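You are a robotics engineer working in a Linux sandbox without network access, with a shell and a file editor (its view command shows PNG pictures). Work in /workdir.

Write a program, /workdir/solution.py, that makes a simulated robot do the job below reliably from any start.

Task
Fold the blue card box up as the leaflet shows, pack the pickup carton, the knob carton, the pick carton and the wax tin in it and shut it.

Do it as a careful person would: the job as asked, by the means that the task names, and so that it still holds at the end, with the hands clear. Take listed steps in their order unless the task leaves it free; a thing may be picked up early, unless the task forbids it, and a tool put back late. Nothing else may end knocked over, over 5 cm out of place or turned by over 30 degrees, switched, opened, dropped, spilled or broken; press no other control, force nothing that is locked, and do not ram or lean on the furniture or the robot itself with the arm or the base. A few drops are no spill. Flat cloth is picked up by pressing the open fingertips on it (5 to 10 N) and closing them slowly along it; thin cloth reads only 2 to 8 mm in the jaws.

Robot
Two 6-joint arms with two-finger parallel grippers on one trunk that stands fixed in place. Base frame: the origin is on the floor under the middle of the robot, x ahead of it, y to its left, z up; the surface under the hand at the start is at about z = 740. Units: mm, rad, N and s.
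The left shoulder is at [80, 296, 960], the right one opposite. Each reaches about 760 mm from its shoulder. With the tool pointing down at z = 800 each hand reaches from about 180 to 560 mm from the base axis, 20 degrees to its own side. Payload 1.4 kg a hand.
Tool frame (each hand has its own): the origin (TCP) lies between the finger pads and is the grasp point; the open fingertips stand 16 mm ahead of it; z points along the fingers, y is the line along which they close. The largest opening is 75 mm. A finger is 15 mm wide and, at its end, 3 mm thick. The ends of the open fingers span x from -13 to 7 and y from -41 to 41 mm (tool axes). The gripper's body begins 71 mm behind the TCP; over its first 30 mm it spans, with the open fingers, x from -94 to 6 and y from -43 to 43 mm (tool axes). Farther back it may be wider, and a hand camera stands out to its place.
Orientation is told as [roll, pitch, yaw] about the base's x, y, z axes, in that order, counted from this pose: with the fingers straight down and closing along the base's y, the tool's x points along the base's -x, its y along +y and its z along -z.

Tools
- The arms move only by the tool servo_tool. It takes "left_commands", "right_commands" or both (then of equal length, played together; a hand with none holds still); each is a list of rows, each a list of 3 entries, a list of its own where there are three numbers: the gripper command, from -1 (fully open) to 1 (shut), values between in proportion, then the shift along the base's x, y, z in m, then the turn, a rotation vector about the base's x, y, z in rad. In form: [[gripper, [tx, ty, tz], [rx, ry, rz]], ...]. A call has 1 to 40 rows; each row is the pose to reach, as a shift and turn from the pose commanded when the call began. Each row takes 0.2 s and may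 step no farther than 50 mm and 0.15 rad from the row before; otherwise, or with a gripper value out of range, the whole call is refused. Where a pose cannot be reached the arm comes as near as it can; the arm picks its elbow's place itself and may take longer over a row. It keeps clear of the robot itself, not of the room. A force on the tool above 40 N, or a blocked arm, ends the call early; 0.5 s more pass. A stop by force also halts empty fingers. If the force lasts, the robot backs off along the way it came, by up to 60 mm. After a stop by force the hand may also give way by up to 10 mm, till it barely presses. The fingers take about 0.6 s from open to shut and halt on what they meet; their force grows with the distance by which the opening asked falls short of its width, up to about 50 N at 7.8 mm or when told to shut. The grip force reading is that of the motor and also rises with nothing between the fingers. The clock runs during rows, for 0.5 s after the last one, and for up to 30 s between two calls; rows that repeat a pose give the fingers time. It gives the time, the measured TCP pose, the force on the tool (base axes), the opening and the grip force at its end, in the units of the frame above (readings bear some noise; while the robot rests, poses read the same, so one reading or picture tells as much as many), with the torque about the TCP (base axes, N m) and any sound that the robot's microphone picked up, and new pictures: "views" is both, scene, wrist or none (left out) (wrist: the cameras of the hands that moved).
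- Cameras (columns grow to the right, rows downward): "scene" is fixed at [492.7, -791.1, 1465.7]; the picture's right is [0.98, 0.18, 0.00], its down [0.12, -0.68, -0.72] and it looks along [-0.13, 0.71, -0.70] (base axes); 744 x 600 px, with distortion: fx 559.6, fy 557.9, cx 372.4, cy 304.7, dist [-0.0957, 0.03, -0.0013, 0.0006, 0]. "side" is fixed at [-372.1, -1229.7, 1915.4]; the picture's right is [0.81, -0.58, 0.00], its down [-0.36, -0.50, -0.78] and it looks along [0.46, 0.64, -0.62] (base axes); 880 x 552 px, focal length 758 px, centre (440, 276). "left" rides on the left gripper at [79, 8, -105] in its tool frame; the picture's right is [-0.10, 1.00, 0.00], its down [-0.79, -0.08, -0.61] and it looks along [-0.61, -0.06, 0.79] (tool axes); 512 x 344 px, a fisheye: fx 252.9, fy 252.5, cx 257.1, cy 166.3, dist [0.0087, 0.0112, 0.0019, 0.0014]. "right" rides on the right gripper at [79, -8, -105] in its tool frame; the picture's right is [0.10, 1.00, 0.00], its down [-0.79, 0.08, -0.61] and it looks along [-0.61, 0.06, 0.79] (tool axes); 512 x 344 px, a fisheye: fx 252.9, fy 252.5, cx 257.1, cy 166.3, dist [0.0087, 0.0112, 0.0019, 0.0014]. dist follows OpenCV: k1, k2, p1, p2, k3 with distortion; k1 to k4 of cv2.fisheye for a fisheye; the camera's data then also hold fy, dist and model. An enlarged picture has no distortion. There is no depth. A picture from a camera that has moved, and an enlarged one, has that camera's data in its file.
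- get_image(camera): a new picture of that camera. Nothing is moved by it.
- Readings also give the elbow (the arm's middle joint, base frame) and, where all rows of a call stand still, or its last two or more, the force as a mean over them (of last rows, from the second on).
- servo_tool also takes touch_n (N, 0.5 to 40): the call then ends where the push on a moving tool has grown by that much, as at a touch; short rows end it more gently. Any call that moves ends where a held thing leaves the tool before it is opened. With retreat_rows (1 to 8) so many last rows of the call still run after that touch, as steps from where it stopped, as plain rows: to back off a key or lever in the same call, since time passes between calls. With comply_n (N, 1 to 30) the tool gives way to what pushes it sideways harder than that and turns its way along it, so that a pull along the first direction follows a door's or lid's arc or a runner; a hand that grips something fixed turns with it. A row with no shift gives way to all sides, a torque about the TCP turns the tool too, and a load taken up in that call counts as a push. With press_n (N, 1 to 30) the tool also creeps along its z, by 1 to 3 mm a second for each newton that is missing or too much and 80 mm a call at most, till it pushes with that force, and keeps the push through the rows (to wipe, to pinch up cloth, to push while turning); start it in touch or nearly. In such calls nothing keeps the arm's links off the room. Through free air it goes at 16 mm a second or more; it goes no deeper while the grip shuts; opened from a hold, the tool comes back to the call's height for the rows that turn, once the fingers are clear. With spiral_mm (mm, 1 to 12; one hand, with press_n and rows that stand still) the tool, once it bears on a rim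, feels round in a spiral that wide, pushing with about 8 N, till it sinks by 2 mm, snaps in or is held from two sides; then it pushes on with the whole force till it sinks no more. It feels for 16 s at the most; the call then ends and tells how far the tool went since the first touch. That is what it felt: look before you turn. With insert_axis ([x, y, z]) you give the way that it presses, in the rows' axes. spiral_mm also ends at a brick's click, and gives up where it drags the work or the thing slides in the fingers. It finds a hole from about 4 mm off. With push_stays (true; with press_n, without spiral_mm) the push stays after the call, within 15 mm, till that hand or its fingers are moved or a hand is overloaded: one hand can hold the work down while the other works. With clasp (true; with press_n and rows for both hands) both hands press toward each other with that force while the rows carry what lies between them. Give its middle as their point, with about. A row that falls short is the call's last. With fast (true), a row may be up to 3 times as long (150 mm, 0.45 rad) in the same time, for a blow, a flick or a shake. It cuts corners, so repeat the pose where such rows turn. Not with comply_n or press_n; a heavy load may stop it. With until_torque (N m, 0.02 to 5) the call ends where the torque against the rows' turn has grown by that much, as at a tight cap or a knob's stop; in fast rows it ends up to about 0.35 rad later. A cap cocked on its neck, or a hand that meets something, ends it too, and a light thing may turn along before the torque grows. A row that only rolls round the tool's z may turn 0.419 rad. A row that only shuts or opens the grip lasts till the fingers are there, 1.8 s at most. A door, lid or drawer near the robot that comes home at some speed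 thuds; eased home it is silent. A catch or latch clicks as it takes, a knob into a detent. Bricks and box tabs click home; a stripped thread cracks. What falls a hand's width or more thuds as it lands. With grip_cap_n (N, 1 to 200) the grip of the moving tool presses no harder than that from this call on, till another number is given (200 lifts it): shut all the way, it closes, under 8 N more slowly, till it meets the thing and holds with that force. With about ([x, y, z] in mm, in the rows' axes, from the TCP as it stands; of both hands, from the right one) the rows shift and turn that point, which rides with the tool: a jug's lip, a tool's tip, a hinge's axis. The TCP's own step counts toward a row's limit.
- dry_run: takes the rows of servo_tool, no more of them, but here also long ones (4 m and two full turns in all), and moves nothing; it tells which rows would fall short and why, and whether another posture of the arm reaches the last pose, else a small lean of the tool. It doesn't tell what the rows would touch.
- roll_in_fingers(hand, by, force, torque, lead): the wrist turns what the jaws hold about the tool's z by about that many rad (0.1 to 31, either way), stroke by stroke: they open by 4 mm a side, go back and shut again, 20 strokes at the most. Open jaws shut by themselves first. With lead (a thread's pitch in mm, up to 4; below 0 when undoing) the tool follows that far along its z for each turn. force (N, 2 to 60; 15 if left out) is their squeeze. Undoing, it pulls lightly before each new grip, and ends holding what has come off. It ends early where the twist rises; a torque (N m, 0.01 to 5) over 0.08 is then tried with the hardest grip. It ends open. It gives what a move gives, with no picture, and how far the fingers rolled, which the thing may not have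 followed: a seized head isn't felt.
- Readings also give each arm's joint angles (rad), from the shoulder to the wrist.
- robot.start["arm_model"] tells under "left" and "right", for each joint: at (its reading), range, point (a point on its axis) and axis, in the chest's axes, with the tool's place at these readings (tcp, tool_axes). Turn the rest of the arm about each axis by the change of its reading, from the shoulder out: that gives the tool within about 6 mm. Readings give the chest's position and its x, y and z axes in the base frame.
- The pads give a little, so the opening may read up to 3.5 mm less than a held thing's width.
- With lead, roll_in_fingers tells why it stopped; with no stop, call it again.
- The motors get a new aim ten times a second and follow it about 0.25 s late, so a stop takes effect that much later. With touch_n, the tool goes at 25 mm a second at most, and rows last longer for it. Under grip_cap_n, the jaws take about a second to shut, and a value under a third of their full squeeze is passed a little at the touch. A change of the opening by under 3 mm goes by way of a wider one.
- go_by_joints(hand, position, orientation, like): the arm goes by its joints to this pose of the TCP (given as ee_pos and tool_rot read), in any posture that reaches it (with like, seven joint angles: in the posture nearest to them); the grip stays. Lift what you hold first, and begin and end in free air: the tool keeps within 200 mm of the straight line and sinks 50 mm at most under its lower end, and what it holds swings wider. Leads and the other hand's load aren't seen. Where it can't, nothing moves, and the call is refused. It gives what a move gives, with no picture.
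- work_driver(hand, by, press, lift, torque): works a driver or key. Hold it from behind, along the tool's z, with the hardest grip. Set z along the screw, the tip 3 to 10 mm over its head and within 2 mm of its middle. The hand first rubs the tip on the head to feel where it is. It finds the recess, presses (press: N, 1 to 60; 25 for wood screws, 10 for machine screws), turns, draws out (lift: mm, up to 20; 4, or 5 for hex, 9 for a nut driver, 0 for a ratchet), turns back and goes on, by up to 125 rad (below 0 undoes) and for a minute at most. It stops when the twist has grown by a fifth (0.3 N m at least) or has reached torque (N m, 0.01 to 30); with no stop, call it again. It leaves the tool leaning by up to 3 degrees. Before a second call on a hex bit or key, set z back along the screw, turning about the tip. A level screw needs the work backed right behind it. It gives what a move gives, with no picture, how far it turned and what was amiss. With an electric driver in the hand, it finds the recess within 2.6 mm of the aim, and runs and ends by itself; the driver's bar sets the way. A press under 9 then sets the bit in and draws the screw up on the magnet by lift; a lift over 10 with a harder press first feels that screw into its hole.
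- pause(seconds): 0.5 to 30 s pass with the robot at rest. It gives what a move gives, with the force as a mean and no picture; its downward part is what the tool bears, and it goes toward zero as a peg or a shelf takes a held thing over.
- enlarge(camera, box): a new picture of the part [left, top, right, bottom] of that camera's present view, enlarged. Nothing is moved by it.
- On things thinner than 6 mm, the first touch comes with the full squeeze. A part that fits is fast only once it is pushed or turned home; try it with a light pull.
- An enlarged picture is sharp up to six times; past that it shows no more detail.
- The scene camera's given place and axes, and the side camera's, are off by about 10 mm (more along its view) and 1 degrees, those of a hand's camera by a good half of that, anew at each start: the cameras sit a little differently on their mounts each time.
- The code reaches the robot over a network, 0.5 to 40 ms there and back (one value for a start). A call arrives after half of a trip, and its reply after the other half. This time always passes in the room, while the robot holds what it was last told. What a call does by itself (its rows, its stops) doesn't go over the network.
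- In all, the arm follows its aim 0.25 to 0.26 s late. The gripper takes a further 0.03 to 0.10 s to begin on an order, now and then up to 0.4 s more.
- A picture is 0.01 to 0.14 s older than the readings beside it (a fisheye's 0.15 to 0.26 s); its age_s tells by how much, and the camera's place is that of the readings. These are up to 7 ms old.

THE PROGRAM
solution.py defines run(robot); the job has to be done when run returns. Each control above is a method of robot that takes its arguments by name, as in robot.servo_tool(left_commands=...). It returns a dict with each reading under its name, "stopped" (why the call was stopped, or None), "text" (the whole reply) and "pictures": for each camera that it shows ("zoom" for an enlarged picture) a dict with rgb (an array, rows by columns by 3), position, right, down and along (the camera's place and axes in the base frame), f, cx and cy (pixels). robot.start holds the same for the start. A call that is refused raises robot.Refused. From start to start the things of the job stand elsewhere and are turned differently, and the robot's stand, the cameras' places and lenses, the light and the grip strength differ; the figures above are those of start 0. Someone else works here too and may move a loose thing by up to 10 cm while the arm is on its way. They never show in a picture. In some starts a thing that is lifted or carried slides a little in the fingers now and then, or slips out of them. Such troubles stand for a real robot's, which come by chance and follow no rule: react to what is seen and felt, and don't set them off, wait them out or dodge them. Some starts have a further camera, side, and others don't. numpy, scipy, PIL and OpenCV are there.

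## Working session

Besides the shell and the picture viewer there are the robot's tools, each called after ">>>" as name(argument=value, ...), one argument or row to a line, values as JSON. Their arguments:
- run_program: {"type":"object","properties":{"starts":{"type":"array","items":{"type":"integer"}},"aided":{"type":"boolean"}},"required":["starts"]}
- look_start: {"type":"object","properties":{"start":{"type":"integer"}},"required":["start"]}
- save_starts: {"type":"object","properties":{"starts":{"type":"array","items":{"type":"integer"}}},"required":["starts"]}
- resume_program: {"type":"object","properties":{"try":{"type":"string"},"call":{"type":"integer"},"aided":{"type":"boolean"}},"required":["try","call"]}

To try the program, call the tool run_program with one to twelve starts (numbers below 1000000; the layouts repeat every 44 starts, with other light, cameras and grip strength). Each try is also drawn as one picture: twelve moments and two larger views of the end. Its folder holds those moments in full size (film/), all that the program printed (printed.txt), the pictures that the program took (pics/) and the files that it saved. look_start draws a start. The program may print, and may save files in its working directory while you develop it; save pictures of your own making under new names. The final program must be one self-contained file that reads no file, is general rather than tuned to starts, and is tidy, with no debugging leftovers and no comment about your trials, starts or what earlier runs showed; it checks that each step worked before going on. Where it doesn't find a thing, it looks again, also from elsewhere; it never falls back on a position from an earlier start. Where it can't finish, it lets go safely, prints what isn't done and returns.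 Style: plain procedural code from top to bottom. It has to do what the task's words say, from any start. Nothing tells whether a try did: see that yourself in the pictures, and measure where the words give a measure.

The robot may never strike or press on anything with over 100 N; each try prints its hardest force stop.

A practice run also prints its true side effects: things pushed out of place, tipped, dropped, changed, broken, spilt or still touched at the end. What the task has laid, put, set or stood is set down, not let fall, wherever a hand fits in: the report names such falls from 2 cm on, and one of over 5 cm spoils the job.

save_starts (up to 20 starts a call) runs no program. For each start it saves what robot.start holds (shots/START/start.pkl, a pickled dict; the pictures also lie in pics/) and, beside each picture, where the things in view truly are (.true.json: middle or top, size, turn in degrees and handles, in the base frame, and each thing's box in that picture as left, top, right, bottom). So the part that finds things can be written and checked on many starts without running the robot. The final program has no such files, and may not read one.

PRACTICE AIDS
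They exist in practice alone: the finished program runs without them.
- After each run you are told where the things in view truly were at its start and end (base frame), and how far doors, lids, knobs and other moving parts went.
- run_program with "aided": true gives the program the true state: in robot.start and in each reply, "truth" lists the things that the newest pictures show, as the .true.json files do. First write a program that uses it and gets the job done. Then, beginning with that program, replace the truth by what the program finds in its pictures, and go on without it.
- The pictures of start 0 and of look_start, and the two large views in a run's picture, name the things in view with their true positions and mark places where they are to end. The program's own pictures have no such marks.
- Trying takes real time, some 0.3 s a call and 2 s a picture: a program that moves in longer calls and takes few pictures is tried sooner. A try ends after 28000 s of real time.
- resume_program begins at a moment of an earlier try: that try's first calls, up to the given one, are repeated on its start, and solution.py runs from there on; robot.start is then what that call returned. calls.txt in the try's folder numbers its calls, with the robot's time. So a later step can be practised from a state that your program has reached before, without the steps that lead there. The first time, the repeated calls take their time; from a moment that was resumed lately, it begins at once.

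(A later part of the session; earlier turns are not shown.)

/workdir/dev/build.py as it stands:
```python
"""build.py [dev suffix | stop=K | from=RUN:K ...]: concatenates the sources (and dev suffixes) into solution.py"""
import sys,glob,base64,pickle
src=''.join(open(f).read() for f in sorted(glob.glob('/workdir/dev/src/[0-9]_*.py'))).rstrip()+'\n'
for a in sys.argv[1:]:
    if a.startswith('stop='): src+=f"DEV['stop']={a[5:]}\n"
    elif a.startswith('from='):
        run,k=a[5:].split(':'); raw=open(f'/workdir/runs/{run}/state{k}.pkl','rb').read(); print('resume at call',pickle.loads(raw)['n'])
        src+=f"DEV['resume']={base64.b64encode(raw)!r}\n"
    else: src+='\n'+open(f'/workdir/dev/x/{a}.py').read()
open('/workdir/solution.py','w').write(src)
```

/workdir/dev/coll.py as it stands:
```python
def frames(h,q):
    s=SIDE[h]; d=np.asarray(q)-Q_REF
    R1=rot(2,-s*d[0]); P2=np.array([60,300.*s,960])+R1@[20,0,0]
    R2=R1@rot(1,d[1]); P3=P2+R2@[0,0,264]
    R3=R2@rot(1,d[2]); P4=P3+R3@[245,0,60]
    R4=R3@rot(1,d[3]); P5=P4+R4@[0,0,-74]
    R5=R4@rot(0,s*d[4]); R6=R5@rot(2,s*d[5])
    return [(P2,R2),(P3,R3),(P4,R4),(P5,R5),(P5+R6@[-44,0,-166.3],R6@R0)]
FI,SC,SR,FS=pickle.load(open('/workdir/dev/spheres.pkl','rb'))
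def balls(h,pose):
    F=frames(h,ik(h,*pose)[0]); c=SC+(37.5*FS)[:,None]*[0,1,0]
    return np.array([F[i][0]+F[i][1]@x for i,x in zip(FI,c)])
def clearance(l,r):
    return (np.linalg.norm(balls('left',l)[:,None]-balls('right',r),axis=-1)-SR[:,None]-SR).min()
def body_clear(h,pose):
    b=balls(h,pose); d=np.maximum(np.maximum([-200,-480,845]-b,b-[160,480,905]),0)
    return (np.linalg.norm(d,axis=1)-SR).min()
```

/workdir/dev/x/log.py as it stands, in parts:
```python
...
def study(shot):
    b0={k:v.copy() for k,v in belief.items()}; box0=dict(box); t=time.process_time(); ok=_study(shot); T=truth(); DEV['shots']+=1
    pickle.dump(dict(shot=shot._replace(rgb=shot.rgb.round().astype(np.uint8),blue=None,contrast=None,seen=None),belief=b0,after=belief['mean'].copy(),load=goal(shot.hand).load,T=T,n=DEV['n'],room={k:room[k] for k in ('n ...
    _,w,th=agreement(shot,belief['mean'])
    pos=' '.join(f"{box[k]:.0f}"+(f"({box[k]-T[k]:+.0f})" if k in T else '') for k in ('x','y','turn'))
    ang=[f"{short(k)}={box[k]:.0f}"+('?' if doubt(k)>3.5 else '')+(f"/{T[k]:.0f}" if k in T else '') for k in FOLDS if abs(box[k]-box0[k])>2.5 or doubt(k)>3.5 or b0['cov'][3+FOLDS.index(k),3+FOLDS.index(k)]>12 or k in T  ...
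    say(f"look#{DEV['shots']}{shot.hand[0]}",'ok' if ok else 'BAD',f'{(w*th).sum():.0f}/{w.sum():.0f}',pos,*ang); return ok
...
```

```bash
cd /workdir/dev; cat src/8_look.py; head -330 src/9_steps.py
```

```text
# ---------------------------------------------------------------- looking

def viewpoint(target, height, yaw=0, pitch=0, roll=0, gap=75):
    """The pose whose camera, this high over the target, has it in the free half of its picture."""
    R = spin(2, rad(yaw)) @ spin(1, rad(pitch)) @ spin(0, rad(roll)) @ DOWNWARD
    ray = R @ [-sin(20), 0, cos(20)]
    return Way(target + ray * height / ray[2] - R @ [79, 0, -105], R, gap)


def look(hand):
    """Takes a picture and learns from it. Gives it, and whether it bore the belief out."""
    shot = take_shot(hand)
    fits = study(shot)
    if fits:
        set_offset(hand, rad(belief['mean'][OFFSETS[hand]] + belief['mean'][POSTURE[hand]]))
    return shot, fits


def view_gain(hand, view, wanted):
    """How much of the wanted numbers' doubt a picture from this pose should take away."""
    q = joints_at(hand, view) - arms[hand]['offset']
    shot = masked(Shot(hand, q, view.gap, balls_of(OTHER[hand])))
    edges = edges_in_view(shot, belief['mean'])
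    if edges.weight.sum() < 25:
        return 0
    slopes, cov = edge_slopes(shot, belief['mean'], edges), belief['cov'].copy()
    cov[POSTURE[hand]] = cov[:, POSTURE[hand]] = 0
    cov[POSTURE[hand], POSTURE[hand]] = 0.3 ** 2
    after = np.linalg.inv(np.linalg.inv(cov) + slopes.T * edges.weight @ slopes / 3 ** 2)
    return np.log(cov.diagonal()[wanted] / after.diagonal()[wanted]).sum()


def best_view(hands, targets, wanted):
    """Of some free poses drawn by lot, the one that tells most about the wanted numbers."""
    lots, rated = link['lots'], []
    for _ in range(600):
        hand, target = hands[lots.integers(len(hands))], targets[lots.integers(len(targets))]
        view = viewpoint(target, *lots.uniform([200, -100, -30, -35], [330, 100, 20, 35]), goal(hand).gap)
        balls, least = sweep(hand, [view])
        if (least > 15 and (balls[0, :, 2] - RADII).min() > 825 and off_panels(balls, [box])[0] > 20
                and off_arm(balls, balls_of(OTHER[hand]))[0] > 15):
            far = np.abs(joints_at(hand, view) - joints_at(hand, goal(hand))).max()
            rated.append((view_gain(hand, view, wanted) / (1 + 0.12 * far), hand, view))
            if len(rated) == 30:
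                break
    if not rated:
        raise Failure('no free view of the box')
    return max(rated, key=lambda option: option[0])[1:]


def inspect(*names):
    """Looks at the box from elsewhere until its place and these folds are known."""
    for _ in range(6):
        unknown = [name for name in names if doubt(name) > 3.5]
        if not unknown and doubt('x') < 7:
            return
        hand, view = best_view([hand for hand in SIDE if arms[hand]['hold'] is None and not carrying(hand)],
                               [outline(box, name).mean(0) for name in ['floor'] + unknown],
                               [STATE_KEYS.index(key) for key in unknown or ('x', 'y', 'turn')])
        travel(hand, view)
        if not look(hand)[1]:
            expect_slide(20)
    raise Failure('the box cannot be made out')


def approach(hand, first):
    """Goes to a move's first way point, as first() gives it, and looks at the box from there."""
    planned = first()
    travel(hand, planned)
    if not look(hand)[1]:
        raise Setback('the box is not as expected')
    far, turned = apart(planned, first())
    if far > 30 or turned > 0.25:
        raise Setback('the box has been moved')


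def view_of(hand, x, y, height, yaw):
    """A reachable pose that shows this place of the table."""
    views = [viewpoint(np.array([x, y, TABLE]), height, yaw * share, pitch)
             for share in (1, 0.5, 0) for pitch in (0, -12, 10, -24, -36)]
    return max(views, key=lambda view: min(sweep(hand, [view])[1], 12))


def sight(name):
    """Finds a spare afresh: where it was last seen, or else anywhere on the table."""
    last = [(*items[name][:2], yaw) for yaw in (0, -45)] if name in items else []
    for x, y, yaw in last + [(x, y, yaw) for yaw in (25, -35) for y in (150, -50, 320) for x in (330, 580)]:
        travel('left', view_of('left', x, y, 290, yaw))
        rating, place = find_item(look('left')[0], name)
        if rating > 0.7:
            items[name] = place
            return
    raise Failure(f'the {name} cannot be found')


def survey():
    """Finds the box, calibrates both arms on it, and maps the table."""
    shots = []
    for hand, places in (('right', ((330, -500), (540, -350), (340, -190))), ('left', ((330, 220), (590, 170), (440, 0)))):
        park(OTHER[hand])
        for x, y in places:
            travel(hand, view_of(hand, x, y, 340, 0))
            shots.append(take_shot(hand))
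        calibrate_mount(shots[-len(places):])
    shots = sorted(map(masked, shots), key=lambda shot: -np.count_nonzero((shot.blue > 0.5) & shot.seen))
    for shot in shots:
        study(shot)
    inspect()
    for hand in ('left', 'right'):
        park(OTHER[hand])
        for _ in range(3):
            travel(*best_view([hand], [over_floor(box, 0, v, 0) for v in (100, -50, -220)], OFFSETS[hand]))
            shots.append(look(hand)[0])
    for hand in SIDE:
        redraw(POSTURE[hand], 0, 0.3)
    map_table(shots)
    for name in ITEMS:
        rating, place = max((find_item(shot, name) for shot in shots), key=lambda found: found[0])
        if rating > 0.75:
            items[name] = place
        else:
            sight(name)
    sort_clutter()


# ---------------------------------------------------------------- handling the spares

FRONT_STATION = dict(x=375, y=-120, turn=2)  # where both arms reach the front best
LID_STATION = dict(x=368, y=-60, turn=8)  # and the lid
FAIR = 3.0  # a plan with this score will do


def persist(action, *arguments, tries=5):
    """Carries an action out, backing off and beginning it anew after a setback."""
    for attempt in range(tries):
        try:
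            if attempt:
                back_off()
            return action(*arguments)
        except Setback as setback:
            reason = setback
    raise Failure(reason)


def open_for(name):
    return min(75, ITEMS[name].width + 26)


def plan_shift(name, targets, pitches):
    """How the left hand takes a spare and sets it down at one of the targets (x, y, turn)."""
    clutter, best = distance_to(things(name)), (NO_PLAN, None)
    yaws = range(0, 360, 30 if ITEMS[name].length == ITEMS[name].width else 180)

    def rate(place, grasp, gap):
        return plan(box, lambda _: [astride_item(place, height, grasp, gap) for height in (4, 85)], [(0, grasp)],
                    clutter=clutter)
    for pitch in pitches:
        take = max((rate(items[name], dict(hand='left', yaw=yaw, pitch=pitch), open_for(name)) for yaw in yaws),
                   key=lambda option: option.score - 0.01 * abs(wrapped(items[name][2] + option.grasp['yaw'])))
        if take.score > max(best[0].score, 0):
            for target in targets:
                put = rate(target, {**take.grasp, 'yaw': 0}, ITEMS[name].width + 8)
                if min(take.score, put.score) > best[0].score + 1:
                    best = (take._replace(score=min(take.score, put.score), balls=np.vstack([take.balls, put.balls])), target)
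        if best[0].score > 9:
            break
    return best


def refind_item(name):
    """Looks at a spare from right above it. Gives its place, turned as it was believed to be."""
    believed, item = items[name], ITEMS[name]
    rating, place = find_item(look('left')[0], name)
    if rating < 0.6:
        sight(name)
        raise Setback(f'the {name} was not in sight')
    place[2] = believed[2] + wrapped(place[2] - believed[2], 180) * (item.length != item.width)
    items[name] = place
    if norm(place[:2] - believed[:2]) > 30 or abs(place[2] - believed[2]) > 20:
        raise Setback(f'the {name} has been moved')
    return place


def pick_up(name, grasp):
    gap, width = open_for(name), ITEMS[name].width
    travel('left', astride_item(items[name], 70, grasp, gap))
    place = refind_item(name)
    move('left', astride_item(place, 36, grasp, gap))
    settle('left')
    move('left', astride_item(place, 4, grasp, gap), step=10)
    grip('left', 0, 5)
    if abs(opening('left') - width + 1) > 5:
        grip('left', 75)
        move('left', astride_item(place, 70, grasp, 75))
        raise Setback(f'the fingers did not close on the {name}')
    move('left', astride_item(place, 85, grasp, 0), step=15)


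def put_down(name, grasp, target, base):
    """Sets the carried spare down at target(), on something this high. Tells whether it got there."""
    def at(height, gap=0):
        return astride_item(target(), base + height, {**grasp, 'yaw': 0}, gap)
    for way in (lambda: travel('left', at(82)), lambda: look('left'), lambda: move('left', at(40), step=20)):
        if carrying('left'):
            way()
    if not carrying('left'):
        return False
    settle('left')
    move('left', at(1.5), step=8)
    gap = ITEMS[name].width + 8
    grip('left', gap)
    move('left', at(30, gap), step=15)
    move('left', at(82, gap), at(82, 75))
    return True


def shift_item(name, plan, target, base=0.0):
    """Takes a spare to target() and checks where it has come to lie."""
    stand_aside(plan)
    pick_up(name, plan.grasp)
    if persist(put_down, name, plan.grasp, target, base, tries=3):
        items[name] = target()
        rating, place = find_item(look('left')[0], name, base)
        if rating > 0.5:
            items[name] = place
            return
    sight(name)


def drag(hand, way):
    move(hand, way[1])
    settle(hand, 2)
    move(hand, *way[2:5], step=4)
    move(hand, way[5], step=8)
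    move(hand, *way[6:8], step=6)
    move(hand, way[8])


def free_spots(name, states):
    """Spots within the left hand's easy reach, clear of all things and of the box in these states."""
    space = distance_to(things(name) | footprint([box, *states])) - np.hypot(*ITEMS[name][:2]) / 2
    reach = norm(MAP - [60, 300], axis=-1)
    rating = np.minimum(space, 32) - 0.03 * norm(MAP - items[name][:2], axis=-1) - 0.15 * np.maximum(170 - MAP[..., 1], 0)
    rating[(space < 3) | (reach > 485) | (MAP[..., 0] < max(room['near'] + 45, 240))] = -np.inf
    spots = []
    while len(spots) < 12 and np.isfinite(rating.max()):
        spots.append(MAP[np.unravel_index(rating.argmax(), rating.shape)])
        rating[norm(MAP - spots[-1], axis=-1) < 30] = -np.inf
    return spots


def drag_nearer(name, spots):
    """Slides a spare that the fingers cannot close on toward one of the spots."""
    start, item, space = np.r_[items[name][:2], 0], ITEMS[name], distance_to(things(name))
    ends = [start + np.r_[spot - start[:2], 0] * min(1, 140 / norm(spot - start[:2])) for spot in spots]
    end = max(ends, key=lambda end: min(on_map(space, np.linspace(start, end, 8)[2:]).min(), 55) - 0.2 * norm(end - [60, 300, 0]))
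    grasps = options(hand=('left',), yaw=(-15, -35, 5), pitch=(-12, -24, -34, -42, -48, -53))
    best = plan(box, lambda grasp: drag_way(start, end, item.height, grasp, 14), grasps)
    if best.score < -4:
        raise Failure(f'the {name} is out of reach')
    stand_aside(best)
    travel('left', drag_way(start, end, item.height, best.grasp, 75)[0])
    start = np.r_[refind_item(name)[:2], 0]
    drag('left', drag_way(start, end, item.height, best.grasp, 14))
    items[name] = end
    sight(name)


def put_aside(name, states=()):
    """Moves a spare to a free spot within easy reach."""
    spots = free_spots(name, states)
    if not spots:
        raise Failure(f'there is no room for the {name}')
    for spot in spots[:5]:
        best, target = plan_shift(name, [np.r_[spot, turn] for turn in (0, -30, 30, -60, 60, -90, 90)], (0, -12, -24, -34, -42))
        if best.score > FAIR:
            return shift_item(name, best, lambda: target)
    drag_nearer(name, spots)


def in_box(name):
    local = (np.c_[item_outline(name, items[name]), np.full(len(item_outline(name, items[name])), TABLE)]
             - frame(box)[1]) @ frame(box)[0]
    return (np.abs(local[:, :2]) < [104, 84]).all()


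def pack(name):
    """Brings a spare within reach, if need be, and sets it down in its place in the box."""
    u, v, turn = ITEMS[name].slot

    def slot(flip):
        return np.r_[over_floor(box, u, v, 0)[:2], box['turn'] + turn + flip]
    for _ in range(5):
        inspect()
        if in_box(name) and norm(items[name][:2] - slot(0)[:2]) < 16:
            del items[name]
            return
        best, target = plan_shift(name, [slot(0), slot(180)], (0, -12))
        if best.score > FAIR:
            flip = target[2] - slot(0)[2]
            shift_item(name, best, lambda: slot(flip), 2 * HALF_CARD)
        elif in_box(name):
            break
        else:
            put_aside(name)
    if not in_box(name):
        raise Failure(f'the {name} does not get into the box')
    del items[name]


# ---------------------------------------------------------------- placing the box

def displacement(a, b):
    return norm(outline(a, 'lid')[:2] - outline(b, 'lid')[:2], axis=1).mean() / 2 + \
        norm(outline(a, 'floor') - outline(b, 'floor'), axis=1).mean() / 2


def in_the_way(space):
    return [name for name, place in items.items() if on_map(space, item_outline(name, place)).min() < 20]


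def choose_place(planner, station):
    """The cost and the state of the handiest place for the box at which the planner succeeds."""
    best = (planner(box).score, 0, dict(box))
    if best[0] > FAIR:
        return best[1:]
    home = {**box, **station}
    turns = np.arange(-30, 41, 10) + station['turn'] if standing_walls(box) else [box['turn']]
    places = [{**box, 'x': x, 'y': y, 'turn': turn} for x in station['x'] + np.arange(-30, 121, 15)
              for y in station['y'] + np.arange(-100, 76, 25) for turn in turns if x > room['near'] + 60]
    clutter, rated = room['clutter'] & (distance_to(footprint([box])) > 14), []
    for place in places:
        cost = displacement(place, box) / 200 + displacement(place, home) / 100
        if displacement(place, box) > 10:
            space = distance_to(footprint(states_between(box, place, 3)))
            touched = np.count_nonzero(space[clutter] < 10)
            rated.append((cost + 0.6 * len(in_the_way(space)) + 2 * (touched > 0) + touched / 4, place))
    for cost, place in sorted(rated, key=lambda option: option[0])[:120]:
        score = planner(place).score
        if score > best[0] and score > -4:
            best = max(best, (min(score, plan_move(box, place).score + 4), cost, place), key=lambda option: option[0])
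        if best[0] > 9 or best[0] > FAIR + 2 and cost > best[1] + 0.7:
            break
    return (best[1] if best[0] > 0 else 99), best[2]


def move_box(place):
    best = plan_move(box, place)
    hand, grasp = best.hand, best.grasp
    stand_aside(best)
    if 'wall' in grasp:
        def at(state, height, gap):
            return pinch_wall(state, grasp['wall'], grasp, height, gap)
        approach(hand, lambda: at(box, 85, 36))
        move(hand, at(box, 25, 36), step=15)
        settle(hand, 1.5)
        grip(hand, 0, 6)
        states = states_between(box, {**box, **{key: place[key] for key in LID_STATION}}, 5)
        expect(15, {key: place[key] for key in LID_STATION})
        move(hand, *(at(state, 24, 0)._replace(load=np.r_[-UP, 0, 0, 0]) for state in states), step=14)
        settle(hand, 1.5)
        grip(hand, 36)
        move(hand, at(box, 95, 36))
    else:
        approach(hand, lambda: drag_way(drag_point(box), drag_point(place), 3, grasp, 60)[0])
        way = drag_way(drag_point(box), drag_point(place), 3, grasp, 60)
        expect(25, {key: place[key] for key in LID_STATION})
        drag(hand, way)
    look(hand)
    inspect()


def make_room(planner, station):
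    """Gives the planner's plan, first moving the box and the spares near it if need be."""
    for _ in range(4):
        inspect()
        place = choose_place(planner, station)[1]
        states = states_between(box, place, 4)
        stays = displacement(place, box) < 1
        for _ in range(8):
            blocking = in_the_way(distance_to(footprint(states)))
            if blocking:
                persist(put_aside, blocking[0], states)
        if not stays:
            move_box(place)
        best = planner(box)
        if best.score > (-4 if stays else 0):
            return best
    raise Failure('the arms cannot get at the box')


# ---------------------------------------------------------------- folding

# The last closing steps of a lift: by how much the hand leans in, and which finger bears it.
PINCH = [(0, 0), (0, 0), (0, 0), (0, -0.3), (0.4, -0.6), (0.9, -0.8), (1.4, -1), (2, -1)]


def lift(name, hand, grasp):
    """Raises a flat panel a little: one finger on its hinge, the other against its edge, they roll inward."""
    width = PANELS[name].width
    steps = PINCH[max(0, int((width - 5 + 3.4 * len(PINCH) - 75) / 3.4 + 1)):]
    gap, out, lean, level = width - 5 + 3.4 * len(steps), width + 10, -2.6, 0.0

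    def outer_at(up, down=0.0, bearing=0):
        return across_hinge(box, name, grasp, out, up + level, lean, gap, 1, (0, -down), bearing)

    def inner_at(out, up, lean, gap, force=(0, 0)):
        return across_hinge(box, name, grasp, out, up + level, lean, gap, -1, force)

    def true_lean():
        along = true_pose(hand).R[:, 2] @ hinge(box, name)[1]
        return deg(np.arctan2(along[1], -along[2]))
    approach(hand, lambda: outer_at(45))
    move(hand, outer_at(6))
    settle(hand)
    move(hand, outer_at(-5), outer_at(-1.5, 11), step=4)
    level += true_pose(hand).p[2] - goal(hand).p[2] - 1
    move(hand, outer_at(-1.5, 16), step=4)
    level += true_pose(hand).p[2] - goal(hand).p[2]
    both_down = true_lean() + deg(3 / gap)
    expect_slide(3)
    expect(8, {name: box[name] + 5})
    for count, (rise, bearing) in enumerate(steps + steps[-1:]):
        if count == len(steps) and now[hand + '_finger_force'] > 6.5:
            break
        gap, out = gap - (3.4 if count < len(steps) else 3.1), max(out - 2.2, width)
        if rise:
            lean += np.clip(both_down - deg(3 / gap) + rise - true_lean(), -0.5, 1.2)
        move(hand, outer_at(-1.5, 16, bearing))
    pivot, top = width - opening(hand) - 3, LIFT_ROLL + 3 * (name in ('inner', 'flap'))
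    way = []
    for angle in np.linspace(lean, top, 12):
        down = bearable(angle, 20)
        way.append(inner_at(pivot + 3 * cos(angle), 1.5 + 3 * sin(angle), angle, gap,
                            (-np.clip(10.3 - down * sin(angle), 0, 3), -down)))
    move(hand, *way, step=4)
    wait(2)
    expect(8, {name: 17 if now[hand + '_finger_force'] > 4 else 5})
    gap = min(75, width + 16)
    move(hand, inner_at(pivot, 1.5, top, gap, (0, -6)), inner_at(pivot - 2, 9, top, gap), step=8)
    move(hand, inner_at(pivot - 5, 55, top, gap))
    look(hand)


def plan_crease(state, name, over):
    """The plan for a lift, rated also by how well the panel can then be folded there."""
    best = plan_lift(state, name)
    if over and best.score > 0:
        return best._replace(score=min(best.score, plan_fold({**state, name: 17}, name, over).score + 2))
    return best


def crease(name, over, station):
    """Lifts a flat panel until a finger can get under its edge."""
    def once(tilt):
```

```bash
cd /workdir/dev; tail -n +331 src/9_steps.py
```

```text
        best = make_room(lambda state: plan_crease(state, name, over), station)
        stand_aside(best)
        lift(name, best.hand, {**best.grasp, 'pitch': best.grasp['pitch'] * tilt})
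        inspect(name)
    for tilt in (1, -1, 0, 2, 1, -1, 0):
        if box[name] < 9:
            persist(once, tilt, tries=4)
    if box[name] < 7:
        raise Failure(f'the {name} does not come off the table')


def bend(name, over, station):
    """One hand holds the box down while the other bends a panel to `over` degrees."""
    best = make_room(lambda state: plan_fold(state, name, over), station)
    hand, holder, ear = best.hand, OTHER[best.hand], 'ear' in name
    (u, v), R = best.hold
    hold_down(holder, u, v, R, 14 if ear else 18)
    approach(hand, lambda: fold_way(box, name, best.grasp, over)[0][0])
    before, during, after = fold_way(box, name, best.grasp, over)
    nudge = over < box[name] + 25
    if not ear and not nudge:
        brace(holder, goal(holder).load[:3] + 2.5 * hinge(box, name)[1][:, 1])
    move(hand, *before)
    settle(hand, 1.5)
    expect(15, {name: over - 10 * np.sign(over - box[name]) if nudge else 0.62 * (over - 9)})
    if ear:
        expect(5, {PANELS[name].parent: box[PANELS[name].parent]})
    move(hand, *during[:4], step=12 if ear else 6)
    move(hand, *during[4:], step=12 if ear else 8)
    settle(hand, 0, 1 if nudge else 3)
    wait(1 if nudge else 4)
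    move(hand, *after, step=15)
    let_go(holder)
    look(hand)
    inspect(name)


def fold(name, low, high, over, station, most=168):
    """Folds a panel until it stays between low and high degrees, overbending it as it needs."""
    middle = (low + high) / 2
    for _ in range(5):
        persist(inspect, name)
        before = box[name]
        if low <= before <= high:
            return
        if before < 7 and 'ear' not in name:
            crease(name, over, station)
        persist(bend, name, over if before < low else middle - 11, station)
        if before - 3 < box[name] < low and box[name] > 40:
            over = min(most, over + max(6, (middle - box[name]) / 0.62))
    if not low - 6 <= box[name] <= high + 6:
        raise Failure(f'the {name} stays at {box[name]:.0f} degrees')


def fold_sides():
    def cost(name):
        return choose_place(lambda state: plan_crease(state, name, 160), FRONT_STATION)[0]
    for name in sorted(('side-', 'side+'), key=cost):
        fold(name, 85, 96, 160, FRONT_STATION)


def plan_front(state):
    """Rates a place for all the work at the front."""
    best = plan_roll({**state, 'inner': 15, 'front ear+': 85, 'front ear-': 85})
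    for name in ('front ear+', 'front ear-'):
        if best.score > 0 and state[name] < 60:
            best = best._replace(score=min(best.score, plan_fold(state, name, 145).score))
    return best


def fold_front_ears():
    persist(make_room, plan_front, FRONT_STATION)
    crease('inner', None, FRONT_STATION)
    for mark in '+-':
        fold('front ear' + mark, 79, 100, 145, FRONT_STATION)
        fold('side' + mark, 85, 96, 96, FRONT_STATION, 102)


def roll_front():
    """Raises the front wall, turns the inner wall down over the ears and presses its tabs home."""
    best = make_room(plan_front, FRONT_STATION)
    (u, v), R = best.hold
    grasp = best.grasp
    hold_down('right', u, v, R, 14)
    approach('left', lambda: shifted(roll_way(box, grasp)[0], 10 * frame(box)[0][:, 1] + 40 * UP))
    way, ahead = roll_way(box, grasp), frame(box)[0][:, 1]
    move('left', shifted(way[0], 10 * ahead))
    settle('left', 2, 1)
    link['clicked'] = False
    expect(20, {'front': 70, 'top': 50, 'inner': 45})
    move('left', *way[:7], step=10)
    brace('right', 3 * ahead - 18 * UP)
    for pose in way[7:]:
        move('left', pose, step=10)
    let_go('right')
    move('right', shifted(goal('right'), 60 * UP - 90 * ahead))
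    move('left', astride_front(box, grasp, 7, 38), step=6)
    settle('left', 1.5)
    for gap in (28, 18, 11):
        move('left', astride_front(box, grasp, 7, gap, 2), step=3)
    grip('left', 0, 5)
    move('left', astride_front(box, grasp, 4, 0, 22), step=3)
    for gap in (7, 10.5):
        grip('left', gap)
        wait(1)
    move('left', astride_front(box, grasp, 3, 10.5), step=3)
    grip('left', 24)
    grip('left', 40, 2)
    move('left', shifted(goal('left'), 70 * UP))
    grip('left', 0, 4)
    press_front(grasp)


def press_front(grasp):
    """Presses on the doubled front wall, so that its tabs go into their slots."""
    def at(height, down=0.0):
        return fingertip(over_floor(box, 0, 76.5, height), leaning(box, 0, grasp['pitch']), 0, -down * UP)
    move('left', at(62))
    settle('left')
    move('left', at(52), step=4)
    for down in (15, 28):
        move('left', at(54, down), step=4)
    move('left', at(56), step=8)
    move('left', at(110))


def lock_front():
    for _ in range(4):
        persist(roll_front)
        expect(10, {'front': 90, 'top': 90, 'inner': 90})
        if not link['clicked']:
            persist(inspect, 'front', 'top', 'inner')
        if min(box['front'], box['top'], box['inner']) > 80 and box['top'] + box['inner'] > 172:
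            expect(1, {name: 90 for name in ('front', 'top', 'inner', 'front ear+', 'front ear-', 'side+', 'side-')})
            return
    raise Failure('the tabs do not hold')


def fold_back_ears():
    for mark in '+-':
        fold('back ear' + mark, 83, 104, 148, LID_STATION)


def fold_lid_edges():
    for mark in '+-':
        fold('wing' + mark, 89, 99, 156, LID_STATION)
    fold('flap', 52, 66, 103, LID_STATION)


# ---------------------------------------------------------------- packing and shutting

def plan_lid(state):
    """Rates a place for the work with the lid, for which the arms have little room."""
    off = [abs(state['x'] - LID_STATION['x']), abs(state['y'] - LID_STATION['y']) - 28,
           2.5 * abs(state['turn'] - LID_STATION['turn'])]
    return NO_PLAN._replace(score=16 - max(off))


def swing_back():
    """Swings the back wall up by the flap, far enough for it to stay off the table."""
    make_room(plan_lid, LID_STATION)
    hold_down('left', 0, 10, leaning(box, 0, 0, 28), 15)

    def raised_to(angle):
        return {**box, 'back': angle, 'lid': angle / 12, 'flap': box['flap'] + 8 - angle / 4}
    approach('right', lambda: pinch_flap(raised_to(box['back'] + 3), 30, 75))
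    angles = np.linspace(box['back'] + 3, 58, 11)
    move('right', pinch_flap(raised_to(angles[0]), 30), step=15)
    settle('right', 1.5)
    grip('right', 0, 5)
    up = [pinch_flap(raised_to(angle), 0, force=1.2) for angle in angles[1:]]
    down = [{**box, 'back': angle, 'lid': 1} for angle in (48, 40, 32, 24)]
    expect(8, {'back': 18})
    expect(4, {'lid': 1, 'flap': box['flap']})
    move('right', *up, step=12)
    move('right', *(pinch_flap(state, 0) for state in down), step=12)
    grip('right', 30)
    move('right', pinch_flap(down[-1], 30, 75))
    let_go('left')
    look('right')
    inspect('back')


def raise_back():
    for _ in range(3):
        persist(swing_back)
        if box['back'] > 11:
            return
    raise Failure('the back wall does not stay up')


def pack_all():
    for name in ITEMS:
        persist(pack, name, tries=7)


def lower_lid():
    """The right hand brings the lid over from behind, while the left holds the box by its contents."""
    def state(back, lid):
        return {**box, 'back': max(back, box['back']), 'lid': max(lid, box['lid'])}

    def push(*corners):
        pairs = [pair for a, b in zip(corners, corners[1:]) for pair in np.linspace(a, b, 6)[1:]]
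        move('right', *(behind_lid(state(*pair), 1.3 if pair[0] <= 75 else 1.6) for pair in pairs), step=12)
    hold_down('left', -4, 10, leaning(box, 0, 0, 40), 11, 29)
    approach('right', lambda: shifted(behind_lid(box, 0, 35), 90 * UP - 20 * frame(box)[0][:, 1]))
    ahead = frame(box)[0][:, 1]
    move('right', behind_lid(box, 0, 35), behind_lid(box, 0, 10))
    settle('right', 2, 1)
    push((box['back'], box['lid']), (75, 12), (90, 40))
    way = goal('left')
    move('left', shifted(way, 2 * UP), step=8)
    move('left', shifted(way, 75 * ahead + 52 * UP), shifted(way, 200 * ahead + 70 * UP))
    arms['left']['hold'] = None
    push((90, 40), (90, 52), (90, 66))
    settle('right', 1.5)
    expect(2, {'back': 90})
    expect(4, {'lid': 66})
    expect_slide(4)


def tuck_flap():
    """The left hand takes the lid over, bends the flap in behind the front wall and presses it home."""
    ahead = frame(box)[0][:, 1]
    move('left', shifted(astride_ridge(box, lean=42, gap=75), 90 * ahead + 40 * UP))
    look('left')
    ahead, rest = frame(box)[0][:, 1], box['flap']
    state = {**box, 'back': 90, 'flap': rest + 2}
    first = astride_ridge(state, lean=42, gap=75, above=5)
    move('left', shifted(first, 15 * ahead + 30 * UP), first)
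    settle('left', 1.5)
    move('left', astride_ridge(state, 1.2, lean=42, gap=75), step=5)
    way = behind_lid(state, 0, 3)
    move('right', way, shifted(way, 5 * UP - 60 * ahead), step=12)
    move('right', fingertip(over_floor(box, 0, -120, 130), leaning(box, 0, 0, -25)), behind_box(box, 70), behind_box(box, 8))
    settle('right', 1.5, 1)
    move('right', behind_box(box, -3), behind_box(box, -1, 12), step=4)
    move('right', behind_box(box, -1, 12, 2))
    arms['right']['hold'] = (10, -88)
    astride = astride_ridge(state, 1.2, clear=7)
    leans = np.linspace(42, deg(np.arcsin(-astride.R[:, 2] @ ahead)), 6)[1:]
    move('left', *(astride_ridge(state, 1.2, lean=lean, gap=75) for lean in leans), astride, step=12)
    settle('left', 1.5, 1)
    for flap, lid in ((85, 67), (103, 68), (103, 74), (102, 78)):
        states = states_between(state, {**state, 'flap': flap, 'lid': lid}, 3)
        move('left', *(astride_ridge(each, np.interp(each['lid'], (67, 74, 84), (1.2, 2.2, 4)),
                                     0.077 * (each['flap'] - rest)) for each in states), step=6)
        state = states[-1]
    gap = goal('left').gap
    move('left', *(astride_ridge(state, 2, lean=lean, gap=wide) for lean, wide in ((35, gap), (20, gap + 4), (8, 58))), step=6)
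    move('left', *(astride_ridge({**state, 'lid': lid}, force, lean=8, gap=58) for lid, force in ((86, 3), (90, 4), (91, 8))),
         step=5)
    state['lid'] = 90
    move('left', *(astride_ridge(state, lean=8, gap=58, above=above) for above in (0, 12)), step=4)
    move('left', astride_ridge(state, lean=8, gap=58, above=70))
    let_go('right')
    expect(8, {'back': 90, 'lid': 90})
    expect(2, {'flap': 88})


def shut_once():
    inspect('back', 'lid')
    make_room(plan_lid, LID_STATION)
    lower_lid()
    tuck_flap()
    wait(3)
    inspect('back', 'lid')


def shut():
    for _ in range(4):
        persist(shut_once)
        if box['back'] > 82 and box['back'] + box['lid'] > 174:
            return
        expect(15, {'flap': 65})
        persist(inspect, 'flap')
    raise Failure('the lid does not stay shut')


def withdraw():
    """Sets down what is still carried and takes both hands out of the way."""
    if carrying('left'):
        pose = true_pose('left')
        move('left', shifted(pose._replace(gap=0), (TABLE + 22 - pose.p[2]) * UP), step=8)
        grip('left', 75)
        back_off()
    for hand in SIDE:
        park(hand)


STEPS = [('finding the things', lambda: persist(survey)), ('the side walls', fold_sides), ('the front ears', fold_front_ears),
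         ('the front wall', lock_front), ('the back ears', fold_back_ears), ('the wings and the flap', fold_lid_edges),
         ('the back wall', raise_back), ('packing', pack_all), ('shutting', shut)]


def begin(robot):
    link.update(robot=robot, clicked=False, lots=np.random.default_rng(0))
    now.update(robot.start)
    for hand in SIDE:
        arms[hand] = dict(goal=measured(hand), aim=measured(hand), lead=np.zeros(6), offset=np.zeros(6), hold=None)
    start_belief(robot.start)


def run(robot):
    begin(robot)
    for index, (_, step) in enumerate(STEPS):
        try:
            step()
        except Failure as reason:
            print(f'Stopped: {reason}. Not done:', ', '.join(name for name, _ in STEPS[index:]))
            break
    try:
        persist(withdraw, tries=3)
    except Failure as reason:
        print(f'The hands could not be parked: {reason}')
```

```bash
cd /workdir/dev; python3 - <<'E'
s=open('x/log.py').read()
s=s.replace("pickle.dump(dict(shot=shot._replace(rgb=shot.rgb.round().astype(np.uint8),blue=None,contrast=None,seen=None),","pickle.dump(dict(shot=tuple(shot._replace(rgb=shot.rgb.round().astype(np.uint8),blue=None,contrast=None,seen=None)),")
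open('x/log.py','w').write(s)
E
cat off.py; cat mock.py | head -80; python3 build.py log; python3 -c "
import ast,builtins,symtable
src=open('/workdir/solution.py').read()
ast.parse(src)
t=symtable.symtable(src,'s','exec')
top={s.get_name() for s in t.get_symbols() if s.is_assigned() or s.is_imported() or s.is_namespace()}
def walk(t):
    for s in t.get_symbols():
        if s.is_global() and s.is_referenced() and s.get_name() not in top and not hasattr(builtins,s.get_name()): print('undefined',s.get_name(),'in',t.get_name())
    for c in t.get_children(): walk(c)
walk(t)
"
```

```text
"""offline helpers: loads the sources into this namespace"""
import glob,time,sys,pickle,json,os
exec(''.join(open(f).read() for f in sorted(glob.glob('/workdir/dev/src/[0-9]_*.py'))))
np.set_printoptions(precision=1,suppress=True,linewidth=170)
def boot(r):
    now.clear(); now.update(r)
    for h in SIDE: arms[h]=dict(goal=measured(h),aim=measured(h),lead=np.zeros(6),offset=np.zeros(6),hold=None)
    start_belief(r)
def truth_of(s):
    T={}
    for f in glob.glob(f'/workdir/shots/{s}/pics/*.true.json'):
        for t in json.load(open(f))['things']: T[t['name']]=t
    return T
def overlay(shot,mean=None,k=1.5,g=0.7):
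    mean=belief['mean'] if mean is None else mean
    im=(255*(np.clip(shot.rgb,0,255)/255)**g).astype(np.uint8); im[shot.seen==0]//=2
    im=cv2.resize(im,None,fx=k,fy=k,interpolation=cv2.INTER_CUBIC)
    e=edges_in_view(shot,mean); there=agreement(shot,mean)[2]
    for p,t in zip(e.pixels,there): cv2.circle(im,tuple(np.round((p+.5)*k-.5).astype(int).tolist()),1,(0,255,0) if t else (255,0,0),-1)
    return im
def montage(ims,cols,path='/tmp/m.png'):
    ims=list(ims)
    while len(ims)%cols: ims.append(ims[0]*0)
    cv2.imwrite(path,np.vstack([np.hstack(ims[i:i+cols]) for i in range(0,len(ims),cols)])[...,::-1])
import sys,pickle,os,numpy as np
from scipy.spatial.transform import Rotation as Rot
R0=np.diag([-1.,1,-1])
class Refused(Exception): pass
class Mock:
    Refused=Refused
    def __init__(s,start):
        s.start=pickle.load(open(f'/workdir/shots/{start}/start.pkl','rb')); s.r=dict(s.start); s.n=0; s.traj=[]
        import json
        s.start['truth']=s.r['truth']=json.load(open(f'/workdir/shots/{start}/pics/000_scene.true.json'))['things']
        s.P={h:(np.array(s.r[h+'_ee_pos']),Rot.from_euler('xyz',s.r[h+'_tool_rot']).as_matrix()@R0) for h in('left','right')}
    def servo_tool(s,**k):
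        s.r=dict(s.r); s.n+=1; P0=dict(s.P)
        n=max(len(k.get(h+'_commands',[])) for h in s.P)
        for i in range(n):
          for h in s.P:
            if h+'_commands' not in k: continue
            g,t,w=k[h+'_commands'][i]; p,R=P0[h][0]+1000*np.array(t),Rot.from_rotvec(w).as_matrix()@P0[h][1]
            assert np.linalg.norm(p-s.P[h][0])<50 and Rot.from_matrix(R@s.P[h][1].T).magnitude()<0.15,'step'
            s.P[h]=(p,R); s.r[h+"_finger_gap"]=(1-g)*37.5; s.r[h+"_finger_force"]=7
            s.r[h+'_ee_pos']=p.round(1).tolist(); s.r[h+'_tool_rot']=Rot.from_matrix(R@R0).as_euler('xyz').tolist()
          s.traj.append((s.n,dict(s.P),{h:s.r[h+'_finger_gap'] for h in s.P}))
        s.r['time']+=0.2*n+0.5; s.r['text']='time'
        return s.r
    def pause(s,seconds): return s.r
    def get_image(s,camera): return s.r
    def enlarge(s,camera,box): return {**s.r,'pictures':{'zoom':s.r['pictures'][camera]}}
if __name__=='__main__':
    src=open('/workdir/solution.py').read(); os.makedirs('/tmp/mock',exist_ok=True); os.chdir('/tmp/mock')
    g={}; exec(src,g); g['show']=lambda *a:None
    m=Mock(int(sys.argv[1]) if len(sys.argv)>1 else 0)
    try: g['run'](m); print('mock ok',m.n,'calls',round(m.r['time']),'s')
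    except SystemExit: print('mock FAILED at call',m.n+1)
    k={}; exec(open('/workdir/dev/lib1.py').read()+open('/workdir/dev/coll.py').read(),k)
    bad={}
    for n,P,_ in m.traj:
        c=k['clearance'](P['left'],P['right']); b=min(k['body_clear'](h,P[h]) for h in P)
        if c<6 or b<10: o=bad.get(n,(99,99)); bad[n]=(min(o[0],round(c)),min(o[1],round(b)))
    print('tight (call: arms, body)',bad)
```

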